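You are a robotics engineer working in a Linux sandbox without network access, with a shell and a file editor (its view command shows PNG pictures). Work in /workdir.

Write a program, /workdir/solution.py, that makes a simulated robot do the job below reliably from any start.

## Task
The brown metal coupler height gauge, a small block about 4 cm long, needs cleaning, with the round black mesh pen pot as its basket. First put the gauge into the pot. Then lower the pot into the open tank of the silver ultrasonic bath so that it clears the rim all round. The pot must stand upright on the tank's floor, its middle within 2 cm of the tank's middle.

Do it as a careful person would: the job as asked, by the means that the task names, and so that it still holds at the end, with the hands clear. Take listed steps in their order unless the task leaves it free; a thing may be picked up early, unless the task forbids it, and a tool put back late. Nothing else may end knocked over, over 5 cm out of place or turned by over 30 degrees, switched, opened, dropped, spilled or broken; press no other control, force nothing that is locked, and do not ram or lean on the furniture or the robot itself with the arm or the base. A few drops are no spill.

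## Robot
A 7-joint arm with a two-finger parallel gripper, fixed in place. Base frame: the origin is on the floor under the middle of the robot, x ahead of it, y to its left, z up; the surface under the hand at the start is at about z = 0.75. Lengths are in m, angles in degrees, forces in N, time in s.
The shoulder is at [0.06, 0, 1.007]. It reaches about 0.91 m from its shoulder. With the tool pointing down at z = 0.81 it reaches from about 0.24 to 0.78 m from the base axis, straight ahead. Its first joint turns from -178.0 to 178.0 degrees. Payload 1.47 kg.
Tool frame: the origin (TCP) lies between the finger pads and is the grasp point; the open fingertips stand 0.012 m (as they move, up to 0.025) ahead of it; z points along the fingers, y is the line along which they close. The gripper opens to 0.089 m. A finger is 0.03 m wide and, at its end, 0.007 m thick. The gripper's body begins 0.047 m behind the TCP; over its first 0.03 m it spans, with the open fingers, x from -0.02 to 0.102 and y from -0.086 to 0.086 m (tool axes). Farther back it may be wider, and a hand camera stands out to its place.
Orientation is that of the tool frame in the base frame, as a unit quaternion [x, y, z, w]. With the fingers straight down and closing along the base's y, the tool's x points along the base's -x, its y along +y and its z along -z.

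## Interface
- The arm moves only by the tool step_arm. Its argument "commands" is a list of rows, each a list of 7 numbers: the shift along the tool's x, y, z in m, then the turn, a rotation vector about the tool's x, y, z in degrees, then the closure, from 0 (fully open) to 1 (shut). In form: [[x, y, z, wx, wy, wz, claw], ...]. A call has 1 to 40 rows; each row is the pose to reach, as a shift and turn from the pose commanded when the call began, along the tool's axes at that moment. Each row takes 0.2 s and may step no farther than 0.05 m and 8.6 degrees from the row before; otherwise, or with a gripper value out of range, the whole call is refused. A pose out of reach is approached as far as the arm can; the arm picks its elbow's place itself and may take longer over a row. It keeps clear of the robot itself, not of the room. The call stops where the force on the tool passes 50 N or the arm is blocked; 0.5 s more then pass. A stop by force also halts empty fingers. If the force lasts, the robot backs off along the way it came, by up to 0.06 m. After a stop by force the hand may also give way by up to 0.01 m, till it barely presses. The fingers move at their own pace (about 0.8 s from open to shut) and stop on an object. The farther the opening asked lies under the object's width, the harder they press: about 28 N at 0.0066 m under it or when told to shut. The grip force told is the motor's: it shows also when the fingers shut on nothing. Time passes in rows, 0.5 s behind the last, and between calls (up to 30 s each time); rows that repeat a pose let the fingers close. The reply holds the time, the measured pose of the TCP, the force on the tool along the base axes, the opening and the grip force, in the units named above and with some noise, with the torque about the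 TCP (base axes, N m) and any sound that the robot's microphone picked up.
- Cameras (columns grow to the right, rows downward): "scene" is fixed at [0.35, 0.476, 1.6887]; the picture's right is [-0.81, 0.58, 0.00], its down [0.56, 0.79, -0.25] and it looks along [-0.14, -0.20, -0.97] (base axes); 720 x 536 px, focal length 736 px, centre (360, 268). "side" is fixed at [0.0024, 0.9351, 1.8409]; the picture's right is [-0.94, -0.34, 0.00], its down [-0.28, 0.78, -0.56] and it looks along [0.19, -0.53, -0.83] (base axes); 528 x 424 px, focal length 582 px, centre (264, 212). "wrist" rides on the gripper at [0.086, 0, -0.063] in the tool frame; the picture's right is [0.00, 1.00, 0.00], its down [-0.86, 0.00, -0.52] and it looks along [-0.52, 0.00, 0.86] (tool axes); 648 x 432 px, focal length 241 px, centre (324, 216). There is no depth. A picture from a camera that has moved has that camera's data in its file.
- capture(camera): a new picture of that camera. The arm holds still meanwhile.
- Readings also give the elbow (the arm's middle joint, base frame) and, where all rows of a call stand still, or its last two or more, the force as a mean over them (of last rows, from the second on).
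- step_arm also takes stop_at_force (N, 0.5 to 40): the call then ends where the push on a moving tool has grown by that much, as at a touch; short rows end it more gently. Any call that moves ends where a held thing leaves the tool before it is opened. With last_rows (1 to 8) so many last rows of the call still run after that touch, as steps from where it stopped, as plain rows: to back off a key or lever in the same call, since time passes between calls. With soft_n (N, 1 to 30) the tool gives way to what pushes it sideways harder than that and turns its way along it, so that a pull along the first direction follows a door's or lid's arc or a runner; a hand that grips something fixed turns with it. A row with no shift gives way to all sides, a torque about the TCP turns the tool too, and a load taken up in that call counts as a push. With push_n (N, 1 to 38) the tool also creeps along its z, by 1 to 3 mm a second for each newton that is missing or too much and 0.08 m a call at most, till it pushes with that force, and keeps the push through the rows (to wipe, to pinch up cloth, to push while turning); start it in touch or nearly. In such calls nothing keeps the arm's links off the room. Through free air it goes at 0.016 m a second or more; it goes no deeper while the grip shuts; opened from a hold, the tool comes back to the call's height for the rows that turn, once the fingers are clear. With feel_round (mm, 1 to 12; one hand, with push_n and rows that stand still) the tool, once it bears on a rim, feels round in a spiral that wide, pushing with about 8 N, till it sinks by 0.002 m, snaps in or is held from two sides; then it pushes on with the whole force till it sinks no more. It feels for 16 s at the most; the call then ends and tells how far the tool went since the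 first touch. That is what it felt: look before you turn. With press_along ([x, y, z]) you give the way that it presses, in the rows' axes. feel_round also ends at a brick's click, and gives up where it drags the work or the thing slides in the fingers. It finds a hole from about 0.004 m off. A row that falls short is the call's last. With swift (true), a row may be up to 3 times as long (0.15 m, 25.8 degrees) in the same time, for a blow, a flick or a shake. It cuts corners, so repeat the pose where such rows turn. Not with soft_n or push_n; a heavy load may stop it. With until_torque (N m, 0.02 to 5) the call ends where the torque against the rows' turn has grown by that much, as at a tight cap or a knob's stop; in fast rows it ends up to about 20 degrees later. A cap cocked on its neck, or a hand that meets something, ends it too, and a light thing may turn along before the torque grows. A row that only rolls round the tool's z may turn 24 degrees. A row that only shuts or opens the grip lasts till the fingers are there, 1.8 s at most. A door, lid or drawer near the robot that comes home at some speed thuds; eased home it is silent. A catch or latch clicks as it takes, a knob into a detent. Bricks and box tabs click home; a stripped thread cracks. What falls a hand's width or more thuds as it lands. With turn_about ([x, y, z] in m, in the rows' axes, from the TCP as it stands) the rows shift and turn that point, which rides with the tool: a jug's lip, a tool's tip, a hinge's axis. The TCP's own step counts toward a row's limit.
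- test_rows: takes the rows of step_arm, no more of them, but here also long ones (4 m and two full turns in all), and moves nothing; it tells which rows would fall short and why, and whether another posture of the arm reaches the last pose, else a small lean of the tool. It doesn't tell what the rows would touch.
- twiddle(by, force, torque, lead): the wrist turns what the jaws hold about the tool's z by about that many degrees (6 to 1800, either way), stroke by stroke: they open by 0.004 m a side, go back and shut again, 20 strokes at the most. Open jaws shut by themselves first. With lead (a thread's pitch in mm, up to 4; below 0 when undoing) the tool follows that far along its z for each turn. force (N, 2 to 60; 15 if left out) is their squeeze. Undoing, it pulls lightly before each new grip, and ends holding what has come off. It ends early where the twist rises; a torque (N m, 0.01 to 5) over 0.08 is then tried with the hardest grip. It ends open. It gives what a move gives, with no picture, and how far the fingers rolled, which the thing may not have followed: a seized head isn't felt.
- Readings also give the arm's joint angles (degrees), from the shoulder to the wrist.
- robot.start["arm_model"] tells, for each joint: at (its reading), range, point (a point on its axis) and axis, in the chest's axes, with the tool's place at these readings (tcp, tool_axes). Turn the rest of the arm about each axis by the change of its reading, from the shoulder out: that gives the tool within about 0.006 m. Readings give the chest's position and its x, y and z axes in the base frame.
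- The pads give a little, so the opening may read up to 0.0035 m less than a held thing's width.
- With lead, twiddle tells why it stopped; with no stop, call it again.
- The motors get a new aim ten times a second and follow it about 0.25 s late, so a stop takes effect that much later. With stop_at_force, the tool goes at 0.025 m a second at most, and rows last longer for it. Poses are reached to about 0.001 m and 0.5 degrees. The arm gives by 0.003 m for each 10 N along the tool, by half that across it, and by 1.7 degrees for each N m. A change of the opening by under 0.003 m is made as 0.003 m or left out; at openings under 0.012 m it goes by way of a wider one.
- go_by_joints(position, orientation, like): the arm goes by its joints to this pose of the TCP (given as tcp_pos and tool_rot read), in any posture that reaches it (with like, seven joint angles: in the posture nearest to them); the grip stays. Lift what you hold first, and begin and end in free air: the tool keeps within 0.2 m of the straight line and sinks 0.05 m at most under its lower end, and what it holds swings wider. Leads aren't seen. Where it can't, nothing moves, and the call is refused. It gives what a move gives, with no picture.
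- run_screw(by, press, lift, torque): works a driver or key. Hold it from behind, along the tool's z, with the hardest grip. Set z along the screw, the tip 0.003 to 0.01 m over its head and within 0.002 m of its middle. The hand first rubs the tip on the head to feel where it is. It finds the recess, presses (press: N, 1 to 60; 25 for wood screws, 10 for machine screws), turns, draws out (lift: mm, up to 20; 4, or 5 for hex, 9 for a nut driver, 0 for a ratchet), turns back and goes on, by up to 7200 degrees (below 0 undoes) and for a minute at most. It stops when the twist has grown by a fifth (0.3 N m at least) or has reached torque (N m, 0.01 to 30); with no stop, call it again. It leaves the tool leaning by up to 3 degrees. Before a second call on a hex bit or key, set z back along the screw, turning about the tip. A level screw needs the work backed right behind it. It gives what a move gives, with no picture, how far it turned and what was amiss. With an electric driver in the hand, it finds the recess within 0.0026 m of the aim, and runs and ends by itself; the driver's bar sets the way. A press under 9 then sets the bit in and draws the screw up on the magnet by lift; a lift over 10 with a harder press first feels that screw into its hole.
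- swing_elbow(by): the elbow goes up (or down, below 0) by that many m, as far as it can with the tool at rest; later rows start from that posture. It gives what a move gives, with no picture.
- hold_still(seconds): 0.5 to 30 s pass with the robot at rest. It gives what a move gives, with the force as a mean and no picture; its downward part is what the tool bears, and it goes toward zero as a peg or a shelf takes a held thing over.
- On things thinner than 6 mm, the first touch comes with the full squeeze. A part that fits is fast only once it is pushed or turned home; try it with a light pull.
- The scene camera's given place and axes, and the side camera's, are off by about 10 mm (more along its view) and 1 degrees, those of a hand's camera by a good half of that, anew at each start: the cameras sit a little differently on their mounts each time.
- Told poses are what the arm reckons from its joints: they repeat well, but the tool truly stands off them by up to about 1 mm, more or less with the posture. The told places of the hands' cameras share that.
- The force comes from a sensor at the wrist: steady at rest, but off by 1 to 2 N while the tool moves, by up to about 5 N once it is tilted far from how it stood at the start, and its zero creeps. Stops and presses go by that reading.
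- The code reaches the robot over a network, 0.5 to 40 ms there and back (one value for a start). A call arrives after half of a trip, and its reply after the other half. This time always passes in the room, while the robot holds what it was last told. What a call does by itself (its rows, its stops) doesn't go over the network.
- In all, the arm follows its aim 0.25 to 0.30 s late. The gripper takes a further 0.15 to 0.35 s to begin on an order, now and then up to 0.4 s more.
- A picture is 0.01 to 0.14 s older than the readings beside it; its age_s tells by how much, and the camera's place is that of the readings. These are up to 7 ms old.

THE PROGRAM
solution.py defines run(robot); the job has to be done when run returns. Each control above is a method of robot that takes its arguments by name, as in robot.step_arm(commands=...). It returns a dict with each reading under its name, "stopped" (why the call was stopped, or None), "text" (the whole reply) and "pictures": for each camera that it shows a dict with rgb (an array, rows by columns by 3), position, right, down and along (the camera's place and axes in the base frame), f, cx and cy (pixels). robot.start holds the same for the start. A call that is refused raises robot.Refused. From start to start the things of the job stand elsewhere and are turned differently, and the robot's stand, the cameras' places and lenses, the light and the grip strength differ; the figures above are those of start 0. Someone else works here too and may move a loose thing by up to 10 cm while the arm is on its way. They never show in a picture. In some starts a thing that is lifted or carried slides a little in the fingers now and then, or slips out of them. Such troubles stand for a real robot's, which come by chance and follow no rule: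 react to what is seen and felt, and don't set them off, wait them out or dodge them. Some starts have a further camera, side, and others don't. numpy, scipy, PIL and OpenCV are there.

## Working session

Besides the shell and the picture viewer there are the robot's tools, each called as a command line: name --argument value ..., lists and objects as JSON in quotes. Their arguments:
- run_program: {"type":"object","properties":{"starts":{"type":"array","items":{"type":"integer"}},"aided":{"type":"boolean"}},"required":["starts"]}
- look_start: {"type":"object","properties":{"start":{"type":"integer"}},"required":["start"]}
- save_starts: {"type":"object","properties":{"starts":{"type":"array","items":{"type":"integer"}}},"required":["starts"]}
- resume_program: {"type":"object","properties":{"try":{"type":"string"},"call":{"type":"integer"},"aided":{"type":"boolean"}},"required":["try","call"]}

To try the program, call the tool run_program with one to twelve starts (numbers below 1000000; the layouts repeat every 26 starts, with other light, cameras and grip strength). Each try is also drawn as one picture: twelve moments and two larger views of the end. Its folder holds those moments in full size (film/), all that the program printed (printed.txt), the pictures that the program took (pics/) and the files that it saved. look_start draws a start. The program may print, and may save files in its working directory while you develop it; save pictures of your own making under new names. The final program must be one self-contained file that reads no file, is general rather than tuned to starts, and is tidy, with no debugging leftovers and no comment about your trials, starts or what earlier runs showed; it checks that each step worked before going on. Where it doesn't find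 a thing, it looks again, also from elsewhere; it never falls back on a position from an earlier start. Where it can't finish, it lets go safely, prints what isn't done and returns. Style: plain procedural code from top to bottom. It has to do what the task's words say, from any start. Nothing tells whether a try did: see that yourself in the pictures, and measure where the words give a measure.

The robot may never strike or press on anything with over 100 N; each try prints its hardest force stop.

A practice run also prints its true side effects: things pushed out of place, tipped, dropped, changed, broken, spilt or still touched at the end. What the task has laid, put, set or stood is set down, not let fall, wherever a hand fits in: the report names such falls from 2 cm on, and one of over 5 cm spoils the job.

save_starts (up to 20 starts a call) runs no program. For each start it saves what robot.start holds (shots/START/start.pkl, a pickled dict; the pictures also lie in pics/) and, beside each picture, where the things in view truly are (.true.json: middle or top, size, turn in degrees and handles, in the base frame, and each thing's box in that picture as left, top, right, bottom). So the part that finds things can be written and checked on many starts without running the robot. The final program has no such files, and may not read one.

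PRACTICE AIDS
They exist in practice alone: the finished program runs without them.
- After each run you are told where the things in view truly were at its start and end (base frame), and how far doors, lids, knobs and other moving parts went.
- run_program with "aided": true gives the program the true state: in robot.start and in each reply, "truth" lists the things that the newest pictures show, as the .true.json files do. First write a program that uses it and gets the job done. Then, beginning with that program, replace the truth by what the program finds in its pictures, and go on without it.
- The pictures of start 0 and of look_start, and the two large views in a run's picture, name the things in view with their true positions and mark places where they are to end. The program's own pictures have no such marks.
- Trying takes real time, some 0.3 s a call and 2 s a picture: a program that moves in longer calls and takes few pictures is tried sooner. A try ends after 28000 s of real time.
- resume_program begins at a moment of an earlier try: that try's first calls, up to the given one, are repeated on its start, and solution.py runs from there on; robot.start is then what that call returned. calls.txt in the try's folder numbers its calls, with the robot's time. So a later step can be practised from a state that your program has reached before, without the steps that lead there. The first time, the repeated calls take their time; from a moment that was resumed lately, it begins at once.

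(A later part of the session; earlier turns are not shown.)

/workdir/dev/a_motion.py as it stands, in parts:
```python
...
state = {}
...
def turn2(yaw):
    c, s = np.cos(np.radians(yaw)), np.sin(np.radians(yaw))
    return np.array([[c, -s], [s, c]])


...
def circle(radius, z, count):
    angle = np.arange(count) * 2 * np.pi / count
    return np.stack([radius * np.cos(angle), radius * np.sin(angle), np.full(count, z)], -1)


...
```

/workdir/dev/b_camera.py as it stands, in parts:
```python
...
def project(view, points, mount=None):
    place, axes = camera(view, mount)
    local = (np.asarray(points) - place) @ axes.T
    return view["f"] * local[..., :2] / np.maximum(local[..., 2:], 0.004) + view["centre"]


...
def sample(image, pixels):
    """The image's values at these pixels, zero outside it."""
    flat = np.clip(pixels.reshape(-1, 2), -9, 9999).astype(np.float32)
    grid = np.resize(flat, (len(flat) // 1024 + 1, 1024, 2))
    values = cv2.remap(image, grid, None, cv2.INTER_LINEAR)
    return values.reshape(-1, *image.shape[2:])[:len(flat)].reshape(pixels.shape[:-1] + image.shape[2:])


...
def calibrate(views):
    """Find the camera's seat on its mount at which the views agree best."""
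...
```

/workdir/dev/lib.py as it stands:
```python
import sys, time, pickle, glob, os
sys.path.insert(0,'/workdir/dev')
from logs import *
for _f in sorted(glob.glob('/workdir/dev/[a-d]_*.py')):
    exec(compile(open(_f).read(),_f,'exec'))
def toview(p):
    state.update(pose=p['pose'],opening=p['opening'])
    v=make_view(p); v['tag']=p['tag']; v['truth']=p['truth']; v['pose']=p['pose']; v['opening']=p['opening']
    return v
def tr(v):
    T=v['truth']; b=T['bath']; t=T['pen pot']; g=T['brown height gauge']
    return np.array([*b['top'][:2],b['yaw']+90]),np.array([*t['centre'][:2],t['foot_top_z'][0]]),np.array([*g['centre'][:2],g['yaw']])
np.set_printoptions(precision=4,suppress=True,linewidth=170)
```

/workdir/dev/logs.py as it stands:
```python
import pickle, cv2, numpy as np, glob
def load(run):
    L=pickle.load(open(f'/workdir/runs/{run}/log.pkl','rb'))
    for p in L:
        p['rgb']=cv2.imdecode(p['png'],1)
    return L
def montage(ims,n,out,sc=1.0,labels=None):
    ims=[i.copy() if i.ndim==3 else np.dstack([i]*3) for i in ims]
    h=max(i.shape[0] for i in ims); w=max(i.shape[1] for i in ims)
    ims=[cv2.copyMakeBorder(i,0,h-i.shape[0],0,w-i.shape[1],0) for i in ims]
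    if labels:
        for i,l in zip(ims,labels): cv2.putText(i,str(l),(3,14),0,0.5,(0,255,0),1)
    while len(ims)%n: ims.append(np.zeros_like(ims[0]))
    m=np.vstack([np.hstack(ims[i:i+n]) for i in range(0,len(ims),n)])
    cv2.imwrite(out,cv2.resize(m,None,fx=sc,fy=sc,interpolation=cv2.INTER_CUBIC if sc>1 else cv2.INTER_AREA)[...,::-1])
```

run_program --starts '[2,4,7,9,10,16,17,18,19,21,22,24]' --aided true

```text
start 2: the program ran to its end; ended at 78 s after 47 calls; force stops 0; side effects: none; picture: runs/011_start2/film.png
truly, at the start (base frame, m): brown height gauge middle [0.302, 0.607, 0.756], turned 83.0 degrees; pen pot middle [0.279, 0.409, 0.799], turned 18.0 degrees; bath top [0.447, 0.465, 0.81], turned -90.0 degrees; ultrasonic bath middle [0.447, 0.465, 0.84], turned -90.0 degrees; ultrasonic bath timer knob middle [0.351, 0.431, 0.782], turned to 0.0 degrees (shut 0.0, open 270.0); ultrasonic bath power button middle [0.357, 0.37, 0.776], slid to -0.0 (shut 0.0, open 0.002); flat wagon middle [0.16, 0.42, 0.772], turned -90.0 degrees; goods van middle [0.16, 0.57, 0.787], turned -90.0 degrees; wheelset middle [0.084, 0.465, 0.768], turned -59.0 degrees; wash bottle middle [0.479, 0.655, 0.855], turned 180.0 degrees; wheelset middle [0.094, 0.524, 0.768], turned -102.0 degrees; wheelset middle [0.086, 0.542, 0.768], turned -86.0 degrees; ultrasonic bath plug middle [0.627, 0.59, 0.86], turned -90.0 degrees
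truly, at the end (base frame, m): brown height gauge middle [0.446, 0.477, 0.82], turned 125.0 degrees; pen pot middle [0.447, 0.465, 0.859], turned 48.0 degrees; bath top [0.447, 0.465, 0.81], turned -90.0 degrees; ultrasonic bath middle [0.447, 0.465, 0.84], turned -90.0 degrees; ultrasonic bath plug middle [0.627, 0.59, 0.86], turned -90.0 degrees; ultrasonic bath timer knob middle [0.351, 0.431, 0.782], turned to 0.0 degrees (shut 0.0, open 270.0); ultrasonic bath power button middle [0.357, 0.37, 0.776], slid to -0.0 (shut 0.0, open 0.002); wash bottle middle [0.479, 0.655, 0.855], turned 180.0 degrees; ultrasonic bath cord middle [0.589, 0.584, 0.774]; throttle plug middle [0.627, 0.7, 0.86], turned -90.0 degrees; throttle cord middle [0.425, 0.741, 0.761]; flat wagon middle [0.16, 0.42, 0.772], turned -90.0 degrees; goods van middle [0.16, 0.57, 0.787], turned -90.0 degrees
truly, parts that move: ultrasonic bath timer knob turns from 0 (shut) to 270 (open) degrees: 0 at the start, 0 to 0 on the way, 0 at the end; ultrasonic bath power button slides from 0 (shut) to 2 (open) mm: -0 at the start, -0 to -0 on the way, -0 at the end; label printer power button slides from 0 (shut) to 2 (open) mm: -0 at the start, -0 to -0 on the way, -0 at the end; throttle power key slides from 0 (shut) to 2 (open) mm: -0 at the start, -0 to -0 on the way, -0 at the end; direction slider slides from 0 (shut) to 18 (open) mm: 18 at the start, 18 to 18 on the way, 18 at the end; goods van axle turns from 0 (shut) to 360 (open) degrees: -0 at the start, -0 to -0 on the way, -0 at the end; goods van axle turns from 0 (shut) to 360 (open) degrees: -0 at the start, -0 to -0 on the way, -0 at the end; flat wagon axle turns from 0 (shut) to 360 (open) degrees: -0 at the start, -0 to -0 on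 the way, -0 at the end
grip 0.034 0.010584571828305245
final [0.496, 0.428, 1.013, -29.774, -8.863, 4.611] 0.0888  | g [0.446, 0.477, 0.82] 125.0 0 p [0.447, 0.465, 0.859] 0

start 4: the program ran to its end; ended at 129 s after 84 calls; force stops 5, the hardest at 76 N; side effects: none; picture: runs/011_start4/film.png
truly, at the start (base frame, m): brown height gauge middle [0.241, 0.703, 0.756], turned -104.0 degrees; pen pot middle [0.284, 0.395, 0.799], turned -71.0 degrees; bath top [0.444, 0.451, 0.81], turned -90.0 degrees; wheelset middle [0.084, 0.515, 0.768], turned -59.0 degrees; flat wagon middle [0.16, 0.47, 0.772], turned -90.0 degrees; wheelset middle [0.094, 0.574, 0.768], turned -102.0 degrees; wheelset middle [0.086, 0.592, 0.768], turned -86.0 degrees; goods van middle [0.16, 0.62, 0.787], turned -90.0 degrees; track rubber middle [-0.13, 0.51, 0.76], turned -75.0 degrees; open wagon middle [0.01, 0.73, 0.785], turned -90.0 degrees
truly, at the end (base frame, m): brown height gauge middle [0.435, 0.462, 0.82], turned 38.0 degrees; pen pot middle [0.445, 0.444, 0.859], turned -22.0 degrees; bath top [0.448, 0.447, 0.81], turned -88.0 degrees; ultrasonic bath middle [0.448, 0.447, 0.84], turned -88.0 degrees; ultrasonic bath plug middle [0.627, 0.64, 0.86], turned -90.0 degrees; ultrasonic bath cord middle [0.58, 0.598, 0.781]; wash bottle middle [0.479, 0.705, 0.855], turned 180.0 degrees; flat wagon middle [0.16, 0.47, 0.772], turned -90.0 degrees
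truly, parts that move: ultrasonic bath timer knob turns from 0 (shut) to 270 (open) degrees: 0 at the start, 0 to 1.4 on the way, 0 at the end; ultrasonic bath power button slides from 0 (shut) to 2 (open) mm: -0 at the start, -0 to -0 on the way, -0 at the end; throttle power key slides from 0 (shut) to 2 (open) mm: -0 at the start, -0 to -0 on the way, -0 at the end; label printer power button slides from 0 (shut) to 2 (open) mm: -0 at the start, -0 to -0 on the way, -0 at the end; direction slider slides from 0 (shut) to 18 (open) mm: 18 at the start, 18 to 18 on the way, 18 at the end; speed knob turns from 0 (shut) to 270 (open) degrees: 0 at the start, 0 to 0 on the way, 0 at the end; flat wagon axle turns from 0 (shut) to 360 (open) degrees: -0 at the start, -0 to -0 on the way, -0 at the end; open wagon axle turns from 0 (shut) to 360 (open) degrees: -0 at the start, -0 to -0 on the way, -0 at the end
grip 0.034 0.02771980430301038
lost [0.282, 0.395, 0.994, -0.458, -0.228, 0.23] 0.0339  | g [0.293, 0.413, 0.76] -3.0 0 p [0.284, 0.395, 0.799] 0
grip 0.052 -0.01427411344454656
grip 0.052 -0.01408949179057457
grip 0.052 -0.01450099084885605
grip 0.052 -0.01479831173655052
grip 0.052 -0.014956897560471624
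final [0.493, 0.406, 1.013, -30.389, -8.803, 5.245] 0.0888  | g [0.435, 0.462, 0.82] 38.0 0 p [0.445, 0.444, 0.859] 0

start 7: the program ran to its end; ended at 83 s after 48 calls; force stops 0; side effects: none; picture: runs/011_start7/film.png
truly, at the start (base frame, m): brown height gauge middle [0.258, 0.547, 0.756], turned -61.0 degrees; pen pot middle [0.291, 0.345, 0.799], turned 153.0 degrees; bath top [0.447, 0.415, 0.81], turned -90.0 degrees; wheelset middle [0.084, 0.415, 0.768], turned -59.0 degrees; wheelset middle [0.094, 0.474, 0.768], turned -102.0 degrees; goods van middle [0.16, 0.52, 0.787], turned -90.0 degrees; wheelset middle [0.086, 0.492, 0.768], turned -86.0 degrees; flat wagon middle [0.16, 0.37, 0.772], turned -90.0 degrees; open wagon middle [0.01, 0.63, 0.785], turned -90.0 degrees; track rubber middle [-0.13, 0.41, 0.76], turned -75.0 degrees; direction slider middle [0.101, 0.71, 0.815], slid to 0.018 (shut 0.0, open 0.018); throttle power key middle [0.141, 0.72, 0.81], slid to -0.0 (shut 0.0, open 0.002)
truly, at the end (base frame, m): brown height gauge middle [0.449, 0.416, 0.82], turned -179.0 degrees; pen pot middle [0.448, 0.415, 0.859], turned 153.0 degrees; bath top [0.447, 0.415, 0.81], turned -90.0 degrees; ultrasonic bath middle [0.447, 0.415, 0.84], turned -90.0 degrees; ultrasonic bath plug middle [0.627, 0.54, 0.86], turned -90.0 degrees; wash bottle middle [0.479, 0.605, 0.855], turned 180.0 degrees; ultrasonic bath timer knob middle [0.351, 0.381, 0.782], turned to 0.0 degrees (shut 0.0, open 270.0); ultrasonic bath cord middle [0.589, 0.534, 0.774]; throttle plug middle [0.627, 0.65, 0.86], turned -90.0 degrees; throttle cord middle [0.425, 0.691, 0.761]; label printer plug middle [0.627, 0.76, 0.86],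 turned -90.0 degrees; flat wagon middle [0.16, 0.37, 0.772], turned -90.0 degrees; label printer power button middle [0.373, 0.775, 0.833], slid to -0.0 (shut 0.0, open 0.002); goods van middle [0.16, 0.52, 0.787], turned -90.0 degrees; label printer cord middle [0.593, 0.769, 0.775]; label printer middle [0.46, 0.81, 0.815], turned -90.0 degrees
truly, parts that move: direction slider slides from 0 (shut) to 18 (open) mm: 18 at the start, 18 to 18 on the way, 18 at the end; throttle power key slides from 0 (shut) to 2 (open) mm: -0 at the start, -0 to -0 on the way, -0 at the end; ultrasonic bath timer knob turns from 0 (shut) to 270 (open) degrees: 0 at the start, 0 to 0 on the way, 0 at the end; ultrasonic bath power button slides from 0 (shut) to 2 (open) mm: -0 at the start, -0 to -0 on the way, -0 at the end; label printer power button slides from 0 (shut) to 2 (open) mm: -0 at the start, -0 to -0 on the way, -0 at the end; speed knob turns from 0 (shut) to 270 (open) degrees: 0 at the start, 0 to 0 on the way, 0 at the end; open wagon axle turns from 0 (shut) to 360 (open) degrees: -0 at the start, -0 to -0 on the way, -0 at the end; goods van axle turns from 0 (shut) to 360 (open) degrees: -0 at the start, -0 to -0 on the way, -0 at the end
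grip 0.034 0.02839962686697036
final [0.506, 0.415, 1.012, 0.23, -9.984, -0.02] 0.0888  | g [0.449, 0.416, 0.82] -179.0 0 p [0.448, 0.415, 0.859] 0

start 9: the program ran to its end; ended at 106 s after 66 calls; force stops 0; side effects: none; picture: runs/011_start9/film.png
truly, at the start (base frame, m): brown height gauge middle [0.246, 0.559, 0.756], turned -98.0 degrees; pen pot middle [0.291, 0.475, 0.799], turned 79.0 degrees; bath top [0.447, 0.515, 0.81], turned -90.0 degrees; wheelset middle [0.084, 0.515, 0.768], turned -59.0 degrees; flat wagon middle [0.16, 0.47, 0.772], turned -90.0 degrees; track rubber middle [-0.13, 0.51, 0.76], turned -75.0 degrees; wheelset middle [0.094, 0.574, 0.768], turned -102.0 degrees; wheelset middle [0.086, 0.592, 0.768], turned -86.0 degrees; goods van middle [0.16, 0.62, 0.787], turned -90.0 degrees
truly, at the end (base frame, m): brown height gauge middle [0.446, 0.503, 0.82], turned 55.0 degrees; pen pot middle [0.447, 0.515, 0.859], turned 142.0 degrees; bath top [0.447, 0.515, 0.81], turned -90.0 degrees; ultrasonic bath middle [0.447, 0.515, 0.84], turned -90.0 degrees; ultrasonic bath plug middle [0.627, 0.64, 0.86], turned -90.0 degrees; ultrasonic bath timer knob middle [0.351, 0.481, 0.782], turned to 0.0 degrees (shut 0.0, open 270.0); ultrasonic bath power button middle [0.357, 0.42, 0.776], slid to -0.0 (shut 0.0, open 0.002); wash bottle middle [0.479, 0.705, 0.855], turned 180.0 degrees; ultrasonic bath cord middle [0.589, 0.634, 0.774]; throttle plug middle [0.627, 0.75, 0.86], turned -90.0 degrees; flat wagon middle [0.16, 0.47, 0.772], turned -90.0 degrees; throttle cord middle [0.425, 0.791, 0.761]; goods van middle [0.16, 0.62, 0.787], turned -90.0 degrees; label printer plug middle [0.627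, 0.86, 0.86], turned -90.0 degrees
truly, parts that move: ultrasonic bath timer knob turns from 0 (shut) to 270 (open) degrees: 0 at the start, 0 to 0 on the way, 0 at the end; ultrasonic bath power button slides from 0 (shut) to 2 (open) mm: -0 at the start, -0 to -0 on the way, -0 at the end; throttle power key slides from 0 (shut) to 2 (open) mm: -0 at the start, -0 to -0 on the way, -0 at the end; label printer power button slides from 0 (shut) to 2 (open) mm: -0 at the start, -0 to -0 on the way, -0 at the end; direction slider slides from 0 (shut) to 18 (open) mm: 18 at the start, 18 to 18 on the way, 18 at the end; goods van axle turns from 0 (shut) to 360 (open) degrees: -0 at the start, -0 to -0 on the way, -0 at the end; flat wagon axle turns from 0 (shut) to 360 (open) degrees: -0 at the start, -0 to -0 on the way, -0 at the end; goods van axle turns from 0 (shut) to 360 (open) degrees: -0 at the start, -0 to -0 on the way, -0 at the end
grip 0.034 0.015238563378478842
lost [0.291, 0.475, 1.08, 0.229, 0.115, 0.0] 0.0336  | g [0.271, 0.463, 0.76] 15.0 0 p [0.279, 0.472, 0.799] 0
lostpot [0.29, 0.56, 1.09, -70.202, -5.171, 14.031] 0.0336  | g [0.271, 0.463, 0.76] 15.0 0 p [0.279, 0.472, 0.799] 0
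final [0.488, 0.468, 1.014, -39.888, -7.412, 6.471] 0.0883  | g [0.446, 0.503, 0.82] 55.0 0 p [0.447, 0.515, 0.859] 0

start 10: the program ran to its end; ended at 83 s after 48 calls; force stops 0; side effects: none; picture: runs/011_start10/film.png
truly, at the start (base frame, m): brown height gauge middle [0.366, 0.595, 0.756], turned 10.0 degrees; pen pot middle [0.244, 0.298, 0.799], turned -99.0 degrees; bath top [0.453, 0.385, 0.81], turned -112.0 degrees; track rubber middle [-0.13, 0.41, 0.76], turned -75.0 degrees; wheelset middle [0.084, 0.415, 0.768], turned -59.0 degrees; wheelset middle [0.094, 0.474, 0.768], turned -102.0 degrees; wheelset middle [0.086, 0.492, 0.768], turned -86.0 degrees; goods van middle [0.16, 0.52, 0.787], turned -90.0 degrees; open wagon middle [0.01, 0.63, 0.785], turned -90.0 degrees; flat wagon middle [0.16, 0.37, 0.772], turned -90.0 degrees
truly, at the end (base frame, m): brown height gauge middle [0.44, 0.383, 0.82], turned 17.0 degrees; pen pot middle [0.453, 0.385, 0.859], turned -101.0 degrees; bath top [0.453, 0.385, 0.81], turned -112.0 degrees; ultrasonic bath middle [0.453, 0.385, 0.84], turned -112.0 degrees; ultrasonic bath plug middle [0.627, 0.54, 0.86], turned -90.0 degrees; ultrasonic bath timer knob middle [0.351, 0.389, 0.782], turned to 0.0 degrees (shut 0.0, open 270.0); ultrasonic bath cord middle [0.605, 0.494, 0.778]; ultrasonic bath power button middle [0.334, 0.33, 0.776], slid to -0.0 (shut 0.0, open 0.002); wash bottle middle [0.479, 0.605, 0.855], turned 180.0 degrees; throttle plug middle [0.627, 0.65, 0.86], turned -90.0 degrees; flat wagon middle [0.16, 0.37, 0.772], turned -90.0 degrees; throttle cord middle [0.425, 0.691, 0.761]; goods van middle [0.16, 0.52, 0.787], turned -90.0 degrees
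truly, parts that move: ultrasonic bath timer knob turns from 0 (shut) to 270 (open) degrees: 0 at the start, 0 to 0 on the way, 0 at the end; ultrasonic bath power button slides from 0 (shut) to 2 (open) mm: -0 at the start, -0 to -0 on the way, -0 at the end; throttle power key slides from 0 (shut) to 2 (open) mm: -0 at the start, -0 to -0 on the way, -0 at the end; direction slider slides from 0 (shut) to 18 (open) mm: 18 at the start, 18 to 18 on the way, 18 at the end; label printer power button slides from 0 (shut) to 2 (open) mm: -0 at the start, -0 to -0 on the way, -0 at the end; speed knob turns from 0 (shut) to 270 (open) degrees: 0 at the start, 0 to 0 on the way, 0 at the end
grip 0.034 0.02189238737105096
final [0.507, 0.36, 1.013, -20.342, -9.179, 3.395] 0.0888  | g [0.44, 0.383, 0.82] 17.0 0 p [0.453, 0.385, 0.859] 0

start 16: the program ran to its end; ended at 92 s after 56 calls; force stops 0; side effects: none; picture: runs/011_start16/film.png
truly, at the start (base frame, m): brown height gauge middle [0.319, 0.696, 0.756], turned 162.0 degrees; pen pot middle [0.273, 0.44, 0.799], turned -73.0 degrees; bath top [0.464, 0.496, 0.81], turned -100.0 degrees; flat wagon middle [0.16, 0.47, 0.772], turned -90.0 degrees; wheelset middle [0.084, 0.515, 0.768], turned -59.0 degrees
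truly, at the end (base frame, m): brown height gauge middle [0.461, 0.501, 0.82], turned -61.0 degrees; pen pot middle [0.464, 0.496, 0.859], turned -24.0 degrees; bath top [0.464, 0.496, 0.81], turned -100.0 degrees; ultrasonic bath middle [0.464, 0.496, 0.84], turned -100.0 degrees; ultrasonic bath timer knob middle [0.363, 0.479, 0.782], turned to 0.0 degrees (shut 0.0, open 270.0); ultrasonic bath plug middle [0.627, 0.64, 0.86], turned -90.0 degrees; wash bottle middle [0.479, 0.705, 0.855], turned 180.0 degrees; throttle plug middle [0.627, 0.75, 0.86], turned -90.0 degrees; flat wagon middle [0.16, 0.47, 0.772], turned -90.0 degrees; goods van middle [0.16, 0.62, 0.787], turned -90.0 degrees; throttle cord middle [0.424, 0.791, 0.761]
truly, parts that move: ultrasonic bath timer knob turns from 0 (shut) to 270 (open) degrees: 0 at the start, 0 to 0 on the way, 0 at the end; ultrasonic bath power button slides from 0 (shut) to 2 (open) mm: -0 at the start, -0 to -0 on the way, -0 at the end; throttle power key slides from 0 (shut) to 2 (open) mm: -0 at the start, -0 to -0 on the way, -0 at the end; label printer power button slides from 0 (shut) to 2 (open) mm: -0 at the start, -0 to -0 on the way, -0 at the end; direction slider slides from 0 (shut) to 18 (open) mm: 18 at the start, 18 to 18 on the way, 18 at the end; speed knob turns from 0 (shut) to 270 (open) degrees: 0 at the start, 0 to 0 on the way, 0 at the end; open wagon axle turns from 0 (shut) to 360 (open) degrees: -0 at the start, -0 to -0 on the way, -0 at the end; goods van axle turns from 0 (shut) to 360 (open) degrees: -0 at the start, -0 to -0 on the way, -0 at the end
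grip 0.034 0.023747617198087108
grip 0.034 0.028399626866970416
grip 0.034 0.028399626866970423
final [0.486, 0.432, 1.013, -59.975, -5.3, 8.489] 0.0888  | g [0.461, 0.501, 0.82] -61.0 0 p [0.464, 0.496, 0.859] 0

start 17: the program ran to its end; ended at 87 s after 49 calls; force stops 0; side effects: none; picture: runs/011_start17/film.png
truly, at the start (base frame, m): brown height gauge middle [0.207, 0.583, 0.756], turned -7.0 degrees; pen pot middle [0.237, 0.501, 0.799], turned -155.0 degrees; bath top [0.397, 0.465, 0.81], turned -90.0 degrees; ultrasonic bath middle [0.397, 0.465, 0.84], turned -90.0 degrees; ultrasonic bath timer knob middle [0.301, 0.431, 0.782], turned to 0.0 degrees (shut 0.0, open 270.0); ultrasonic bath power button middle [0.307, 0.37, 0.776], slid to -0.0 (shut 0.0, open 0.002); flat wagon middle [0.11, 0.42, 0.772], turned -90.0 degrees; goods van middle [0.11, 0.57, 0.787], turned -90.0 degrees; wash bottle middle [0.429, 0.655, 0.855], turned 180.0 degrees; wheelset middle [0.034, 0.465, 0.768], turned -59.0 degrees; ultrasonic bath plug middle [0.577, 0.59, 0.86], turned -90.0 degrees; wheelset middle [0.044, 0.524, 0.768], turned -102.0 degrees; wheelset middle [0.036, 0.542, 0.768], turned -86.0 degrees
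truly, at the end (base frame, m): brown height gauge middle [0.413, 0.466, 0.82], turned 177.0 degrees; pen pot middle [0.397, 0.466, 0.859], turned 83.0 degrees; bath top [0.397, 0.465, 0.81], turned -90.0 degrees; ultrasonic bath middle [0.397, 0.465, 0.84], turned -90.0 degrees; wash bottle middle [0.429, 0.655, 0.855], turned 180.0 degrees; ultrasonic bath timer knob middle [0.301, 0.431, 0.782], turned to 0.0 degrees (shut 0.0, open 270.0); ultrasonic bath plug middle [0.577, 0.59, 0.86], turned -90.0 degrees; ultrasonic bath cord middle [0.539, 0.584, 0.774]; throttle plug middle [0.577, 0.7, 0.86], turned -90.0 degrees; goods van middle [0.11, 0.57, 0.787], turned -90.0 degrees; throttle cord middle [0.375, 0.741, 0.761]; label printer power button middle [0.323, 0.825, 0.833], slid to -0.0 (shut 0.0, open 0.002); flat wagon middle [0.11, 0.42, 0.772], turned -90.0 degrees; wheelset middle [0.044, 0.524, 0.768], turned -102.0 degrees; label printer middle [0.41, 0.86, 0.815], turned -90.0 degrees; label printer plug middle [0.577, 0.81, 0.86], turned -90.0 degrees
truly, parts that move: ultrasonic bath timer knob turns from 0 (shut) to 270 (open) degrees: 0 at the start, 0 to 0 on the way, 0 at the end; ultrasonic bath power button slides from 0 (shut) to 2 (open) mm: -0 at the start, -0 to -0 on the way, -0 at the end; label printer power button slides from 0 (shut) to 2 (open) mm: -0 at the start, -0 to -0 on the way, -0 at the end; throttle power key slides from 0 (shut) to 2 (open) mm: -0 at the start, -0 to -0 on the way, -0 at the end; direction slider slides from 0 (shut) to 18 (open) mm: 18 at the start, 18 to 18 on the way, 18 at the end; flat wagon axle turns from 0 (shut) to 360 (open) degrees: -0 at the start, -0 to -0 on the way, -0 at the end
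grip 0.034 0.012111891959033325
final [0.345, 0.529, 1.014, -239.975, 4.929, -8.672] 0.0889  | g [0.413, 0.466, 0.82] 177.0 0 p [0.397, 0.466, 0.859] 0

start 18: the program ran to its end; ended at 79 s after 47 calls; force stops 0; side effects: none; picture: runs/011_start18/film.png
truly, at the start (base frame, m): brown height gauge middle [0.221, 0.6, 0.756], turned 64.0 degrees; pen pot middle [0.245, 0.51, 0.799], turned 162.0 degrees; bath top [0.426, 0.421, 0.81], turned -93.0 degrees; wheelset middle [0.034, 0.465, 0.768], turned -59.0 degrees; wheelset middle [0.044, 0.524, 0.768], turned -102.0 degrees; wheelset middle [0.036, 0.542, 0.768], turned -86.0 degrees; track rubber middle [-0.18, 0.46, 0.76], turned -75.0 degrees; goods van middle [0.11, 0.57, 0.787], turned -90.0 degrees; flat wagon middle [0.11, 0.42, 0.772], turned -90.0 degrees; open wagon middle [-0.04, 0.68, 0.785], turned -90.0 degrees; direction slider middle [0.051, 0.76, 0.815], slid to 0.018 (shut 0.0, open 0.018); throttle power key middle [0.091, 0.77, 0.81], slid to -0.0 (shut 0.0, open 0.002)
truly, at the end (base frame, m): brown height gauge middle [0.418, 0.428, 0.82], turned 179.0 degrees; pen pot middle [0.425, 0.421, 0.859], turned -81.0 degrees; bath top [0.426, 0.421, 0.81], turned -93.0 degrees; ultrasonic bath middle [0.426, 0.421, 0.84], turned -93.0 degrees; ultrasonic bath timer knob middle [0.328, 0.393, 0.782], turned to 0.0 degrees (shut 0.0, open 270.0); ultrasonic bath power button middle [0.33, 0.332, 0.776], slid to -0.0 (shut 0.0, open 0.002); ultrasonic bath plug middle [0.577, 0.59, 0.86], turned -90.0 degrees; wash bottle middle [0.429, 0.655, 0.855], turned 180.0 degrees; flat wagon middle [0.11, 0.42, 0.772], turned -90.0 degrees; ultrasonic bath cord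 middle [0.556, 0.559, 0.774]; goods van middle [0.11, 0.57, 0.787], turned -90.0 degrees; throttle plug middle [0.577, 0.7, 0.86], turned -90.0 degrees; wheelset middle [0.034, 0.465, 0.768], turned -59.0 degrees; wheelset middle [0.044, 0.524, 0.768], turned -102.0 degrees
truly, parts that move: direction slider slides from 0 (shut) to 18 (open) mm: 18 at the start, 18 to 18 on the way, 18 at the end; throttle power key slides from 0 (shut) to 2 (open) mm: -0 at the start, -0 to -0 on the way, -0 at the end; ultrasonic bath timer knob turns from 0 (shut) to 270 (open) degrees: 0 at the start, 0 to 0 on the way, 0 at the end; ultrasonic bath power button slides from 0 (shut) to 2 (open) mm: -0 at the start, -0 to -0 on the way, -0 at the end; label printer power button slides from 0 (shut) to 2 (open) mm: -0 at the start, -0 to -0 on the way, -0 at the end; speed knob turns from 0 (shut) to 270 (open) degrees: 0 at the start, 0 to 0 on the way, 0 at the end; open wagon axle turns from 0 (shut) to 360 (open) degrees: -0 at the start, -0 to -0 on the way, -0 at the end; goods van axle turns from 0 (shut) to 360 (open) degrees: -0 at the start, -0 to -0 on the way, -0 at the end
grip 0.034 0.015656204134326224
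final [0.374, 0.357, 1.014, -120.025, 4.517, 8.7] 0.0889  | g [0.418, 0.428, 0.82] 179.0 0 p [0.425, 0.421, 0.859] 0

start 19: the program ran to its end; ended at 78 s after 47 calls; force stops 0; side effects: none; picture: runs/011_start19/film.png
truly, at the start (base frame, m): brown height gauge middle [0.242, 0.583, 0.756], turned 88.0 degrees; pen pot middle [0.202, 0.498, 0.799], turned 113.0 degrees; bath top [0.397, 0.465, 0.81], turned -90.0 degrees; wheelset middle [0.034, 0.465, 0.768], turned -59.0 degrees; flat wagon middle [0.11, 0.42, 0.772], turned -90.0 degrees; wheelset middle [0.044, 0.524, 0.768], turned -102.0 degrees; wheelset middle [0.036, 0.542, 0.768], turned -86.0 degrees; goods van middle [0.11, 0.57, 0.787], turned -90.0 degrees; track rubber middle [-0.18, 0.46, 0.76], turned -75.0 degrees; open wagon middle [-0.04, 0.68, 0.785], turned -90.0 degrees
truly, at the end (base frame, m): brown height gauge middle [0.41, 0.473, 0.82], turned 146.0 degrees; pen pot middle [0.399, 0.466, 0.859], turned -176.0 degrees; bath top [0.397, 0.465, 0.81], turned -90.0 degrees; ultrasonic bath middle [0.397, 0.465, 0.84], turned -90.0 degrees; ultrasonic bath timer knob middle [0.301, 0.431, 0.782], turned to 0.0 degrees (shut 0.0, open 270.0); ultrasonic bath power button middle [0.307, 0.37, 0.776], slid to -0.0 (shut 0.0, open 0.002); ultrasonic bath plug middle [0.577, 0.59, 0.86], turned -90.0 degrees; wash bottle middle [0.429, 0.655, 0.855], turned 180.0 degrees; ultrasonic bath cord middle [0.539, 0.584, 0.774]; throttle plug middle [0.577, 0.7, 0.86], turned -90.0 degrees; flat wagon middle [0.11, 0.42, 0.772], turned -90.0 degrees; goods van middle [0.11, 0.57, 0.787], turned -90.0 degrees; throttle cord middle [0.375, 0.741, 0.761]
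truly, parts that move: ultrasonic bath timer knob turns from 0 (shut) to 270 (open) degrees: 0 at the start, 0 to 0 on the way, 0 at the end; ultrasonic bath power button slides from 0 (shut) to 2 (open) mm: -0 at the start, -0 to -0 on the way, -0 at the end; label printer power button slides from 0 (shut) to 2 (open) mm: -0 at the start, -0 to -0 on the way, -0 at the end; throttle power key slides from 0 (shut) to 2 (open) mm: -0 at the start, -0 to -0 on the way, -0 at the end; direction slider slides from 0 (shut) to 18 (open) mm: 18 at the start, 18 to 18 on the way, 18 at the end; goods van axle turns from 0 (shut) to 360 (open) degrees: -0 at the start, -0 to -0 on the way, -0 at the end; goods van axle turns from 0 (shut) to 360 (open) degrees: -0 at the start, -0 to -0 on the way, -0 at the end; flat wagon axle turns from 0 (shut) to 360 (open) degrees: -0 at the start, -0 to -0 on the way, -0 at the end
grip 0.034 0.011046713369429084
final [0.407, 0.395, 1.012, -70.286, -3.643, 9.584] 0.0888  | g [0.41, 0.473, 0.82] 146.0 0 p [0.399, 0.466, 0.859] 0

start 21: the program ran to its end; ended at 76 s after 47 calls; force stops 0; side effects: none; picture: runs/011_start21/film.png
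truly, at the start (base frame, m): brown height gauge middle [0.3, 0.693, 0.756], turned -169.0 degrees; pen pot middle [0.326, 0.423, 0.799], turned 170.0 degrees; bath top [0.497, 0.515, 0.81], turned -90.0 degrees; flat wagon middle [0.21, 0.47, 0.772], turned -90.0 degrees; ultrasonic bath power button middle [0.407, 0.42, 0.776], slid to -0.0 (shut 0.0, open 0.002); ultrasonic bath timer knob middle [0.401, 0.481, 0.782], turned to 0.0 degrees (shut 0.0, open 270.0); ultrasonic bath middle [0.497, 0.515, 0.84], turned -90.0 degrees; wheelset middle [0.134, 0.515, 0.768], turned -59.0 degrees; goods van middle [0.21, 0.62, 0.787], turned -90.0 degrees; wheelset middle [0.144, 0.574, 0.768], turned -102.0 degrees; wheelset middle [0.136, 0.592, 0.768], turned -86.0 degrees
truly, at the end (base frame, m): brown height gauge middle [0.497, 0.52, 0.82], turned -57.0 degrees; pen pot middle [0.498, 0.515, 0.859], turned -150.0 degrees; bath top [0.497, 0.515, 0.81], turned -90.0 degrees; ultrasonic bath middle [0.497, 0.515, 0.84], turned -90.0 degrees; ultrasonic bath plug middle [0.677, 0.64, 0.86], turned -90.0 degrees; ultrasonic bath timer knob middle [0.401, 0.481, 0.782], turned to 0.0 degrees (shut 0.0, open 270.0); wash bottle middle [0.529, 0.705, 0.855], turned 180.0 degrees; ultrasonic bath cord middle [0.639, 0.634, 0.774]; throttle plug middle [0.677, 0.75, 0.86], turned -90.0 degrees; flat wagon middle [0.21, 0.47, 0.772], turned -90.0 degrees; throttle cord middle [0.475, 0.791, 0.761]; goods van middle [0.21, 0.62, 0.787], turned -90.0 degrees
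truly, parts that move: ultrasonic bath power button slides from 0 (shut) to 2 (open) mm: -0 at the start, -0 to -0 on the way, -0 at the end; ultrasonic bath timer knob turns from 0 (shut) to 270 (open) degrees: 0 at the start, 0 to 0 on the way, 0 at the end; throttle power key slides from 0 (shut) to 2 (open) mm: -0 at the start, -0 to -0 on the way, -0 at the end; direction slider slides from 0 (shut) to 18 (open) mm: 18 at the start, 18 to 18 on the way, 18 at the end; label printer power button slides from 0 (shut) to 2 (open) mm: -0 at the start, -0 to -0 on the way, -0 at the end; speed knob turns from 0 (shut) to 270 (open) degrees: 0 at the start, 0 to 0 on the way, 0 at the end; goods van axle turns from 0 (shut) to 360 (open) degrees: -0 at the start, -0 to -0 on the way, -0 at the end; flat wagon axle turns from 0 (shut) to 360 (open) degrees: -0 at the start, -0 to -0 on the way, -0 at the end
grip 0.034 0.024286739230418145
final [0.539, 0.467, 1.013, -39.927, -5.553, 8.245] 0.0889  | g [0.497, 0.52, 0.82] -57.0 0 p [0.498, 0.515, 0.859] 0

start 22: the program ran to its end; ended at 128 s after 85 calls; force stops 2, the hardest at 50 N; side effects: pen pot is still touched; picture: runs/011_start22/film.png
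truly, at the start (base frame, m): brown height gauge middle [0.373, 0.657, 0.756], turned 64.0 degrees; pen pot middle [0.284, 0.553, 0.799], turned -147.0 degrees; bath top [0.472, 0.417, 0.81], turned -84.0 degrees; ultrasonic bath power button middle [0.393, 0.313, 0.776], slid to -0.0 (shut 0.0, open 0.002); ultrasonic bath timer knob middle [0.38, 0.373, 0.782], turned to 0.0 degrees (shut 0.0, open 270.0); ultrasonic bath middle [0.472, 0.417, 0.84], turned -84.0 degrees
truly, at the end (base frame, m): brown height gauge middle [0.277, 0.547, 1.006], turned 163.0 degrees; pen pot middle [0.269, 0.555, 1.047], turned -45.0 degrees; bath top [0.472, 0.417, 0.81], turned -84.0 degrees; goods van middle [0.16, 0.57, 0.787], turned -90.0 degrees; wash bottle middle [0.479, 0.655, 0.855], turned 180.0 degrees; ultrasonic bath middle [0.472, 0.417, 0.84], turned -84.0 degrees; flat wagon middle [0.16, 0.42, 0.772], turned -90.0 degrees; wheelset middle [0.094, 0.524, 0.768], turned -102.0 degrees; ultrasonic bath timer knob middle [0.38, 0.373, 0.782], turned to 0.0 degrees (shut 0.0, open 270.0); wheelset middle [0.086, 0.542, 0.768], turned -86.0 degrees; wheelset middle [0.084, 0.465, 0.768], turned -59.0 degrees; label printer power button middle [0.373, 0.825, 0.833], slid to -0.0 (shut 0.0, open 0.002); throttle cord middle [0.425, 0.741, 0.761]; ultrasonic bath power button middle [0.393, 0.313, 0.776], slid to -0.0 (shut 0.0, open 0.002); ultrasonic bath plug middle [0.627, 0.59, 0.86], turned -90.0 degrees; open wagon middle [0.01, 0.68, 0.785], turned -90.0 degrees
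truly, parts that move: ultrasonic bath power button slides from 0 (shut) to 2 (open) mm: -0 at the start, -0 to -0 on the way, -0 at the end; ultrasonic bath timer knob turns from 0 (shut) to 270 (open) degrees: 0 at the start, 0 to 0 on the way, 0 at the end; label printer power button slides from 0 (shut) to 2 (open) mm: -0 at the start, -0 to -0 on the way, -0 at the end; throttle power key slides from 0 (shut) to 2 (open) mm: -0 at the start, -0 to -0 on the way, -0 at the end; direction slider slides from 0 (shut) to 18 (open) mm: 18 at the start, 18 to 18 on the way, 18 at the end; open wagon axle turns from 0 (shut) to 360 (open) degrees: -0 at the start, -0 to -0 on the way, -0 at the end; goods van axle turns from 0 (shut) to 360 (open) degrees: -0 at the start, -0 to -0 on the way, -0 at the end
grip 0.034 0.01216275205248643
lost [0.366, 0.649, 1.014, -131.793, 11.4, 12.533] 0.0339  | g [0.372, 0.658, 0.756] 49.0 0 p [0.284, 0.553, 0.799] 0
grip 0.034 0.01178188618890641
lost [0.284, 0.552, 0.997, -130.098, 0.104, 0.048] 0.0339  | g [0.279, 0.545, 0.76] 55.0 0 p [0.284, 0.553, 0.799] 0
grip 0.052 -0.014492845063546072
grip 0.052 -0.014067216026378566
grip 0.052 -0.014067216026378566
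grip 0.052 -0.014499730613010482

start 24: the program ran to its end; ended at 106 s after 67 calls; force stops 0; side effects: none; picture: runs/011_start24/film.png
truly, at the start (base frame, m): brown height gauge middle [0.344, 0.626, 0.756], turned -30.0 degrees; pen pot middle [0.342, 0.51, 0.799], turned -18.0 degrees; bath top [0.497, 0.515, 0.81], turned -90.0 degrees; flat wagon middle [0.21, 0.47, 0.772], turned -90.0 degrees; wheelset middle [0.134, 0.515, 0.768], turned -59.0 degrees; wheelset middle [0.144, 0.574, 0.768], turned -102.0 degrees; wheelset middle [0.136, 0.592, 0.768], turned -86.0 degrees; goods van middle [0.21, 0.62, 0.787], turned -90.0 degrees; track rubber middle [-0.08, 0.51, 0.76], turned -75.0 degrees; ultrasonic bath timer knob middle [0.401, 0.481, 0.782], turned to 0.0 degrees (shut 0.0, open 270.0)
truly, at the end (base frame, m): brown height gauge middle [0.491, 0.512, 0.82], turned 37.0 degrees; pen pot middle [0.498, 0.516, 0.859], turned 15.0 degrees; bath top [0.497, 0.515, 0.81], turned -90.0 degrees; ultrasonic bath middle [0.497, 0.515, 0.84], turned -90.0 degrees; ultrasonic bath plug middle [0.677, 0.64, 0.86], turned -90.0 degrees; ultrasonic bath timer knob middle [0.401, 0.481, 0.782], turned to 0.0 degrees (shut 0.0, open 270.0); wash bottle middle [0.529, 0.705, 0.855], turned 180.0 degrees; ultrasonic bath cord middle [0.639, 0.634, 0.774]; throttle plug middle [0.677, 0.75, 0.86], turned -90.0 degrees; throttle cord middle [0.475, 0.791, 0.761]; flat wagon middle [0.21, 0.47, 0.772], turned -90.0 degrees; goods van middle [0.21, 0.62, 0.787], turned -90.0 degrees; label printer plug middle [0.677, 0.86, 0.86], turned -90.0 degrees
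truly, parts that move: ultrasonic bath timer knob turns from 0 (shut) to 270 (open) degrees: 0 at the start, 0 to 0 on the way, 0 at the end; ultrasonic bath power button slides from 0 (shut) to 2 (open) mm: -0 at the start, -0 to -0 on the way, -0 at the end; throttle power key slides from 0 (shut) to 2 (open) mm: -0 at the start, -0 to -0 on the way, -0 at the end; direction slider slides from 0 (shut) to 18 (open) mm: 18 at the start, 18 to 18 on the way, 18 at the end; label printer power button slides from 0 (shut) to 2 (open) mm: -0 at the start, -0 to -0 on the way, -0 at the end; speed knob turns from 0 (shut) to 270 (open) degrees: 0 at the start, 0 to 0 on the way, 0 at the end
grip 0.034 0.016224585725702206
lost [0.343, 0.51, 1.08, 0.115, -0.115, -0.0] 0.0336  | g [0.338, 0.51, 0.76] 8.0 0 p [0.345, 0.51, 0.799] 0
lostpot [0.29, 0.56, 1.09, -70.041, -5.416, 13.898] 0.0336  | g [0.338, 0.51, 0.76] 8.0 0 p [0.345, 0.51, 0.799] 0
final [0.546, 0.477, 1.012, -30.056, -4.088, 10.014] 0.0888  | g [0.491, 0.512, 0.82] 37.0 0 p [0.498, 0.516, 0.859] 0
```

```bash
cd /workdir/dev; cat >> lib.py <<'EOF'
RUNS=sorted([os.path.basename(os.path.dirname(f)) for f in glob.glob('/workdir/runs/*/log.pkl')],key=lambda r:(int(r.split('start')[1]),r))
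def views(run):
    L=load(run); state['mount']=np.zeros(6)
    V=[toview(p) for p in L]
    f=f'/workdir/runs/{run}/mount.npy'
    if os.path.exists(f): state['mount']=np.load(f)
    else: calibrate(V[:6]); np.save(f,state['mount'])
    return V
def ortho(v,c,half,step,z,img,yaw=0):
    a=np.arange(-half,half+1e-9,step); X,Y=np.meshgrid(a,a,indexing='ij')
    P=np.dstack([np.stack([X,Y],-1)@turn2(yaw).T+c[:2],np.full(X.shape,z)])
    return sample(img,project(v,P))
def show(o): return np.clip(255*(np.maximum(o,0)/220)**0.6,0,255).astype(np.uint8)
EOF
cat > t3.py <<'EOF'
from lib import *
rows=[]
for r in RUNS[:12:2]:
    V=views(r)
    W=V[:6:2]+[[v for v in V if v['tag']==t][-1] for t in ('overpot','potview','p60','final') if any(v['tag']==t for v in V)]
    W+=[W[-1]]*(7-len(W))
    for v in W:
        p=tr(v)[1]; o=show(ortho(v,p,0.065,0.0005,p[2]+0.0965,v['rgb']))
        for a in range(0,360,30):
            q=130+80*turn2(a)[0]; cv2.circle(o,(int(round(q[0])),int(round(q[1]))),1,(0,255,0),-1)
        rows.append(o)
montage(rows,7,'../m1.png',1.0)
EOF
python t3.py
```

```text
(no output)
```

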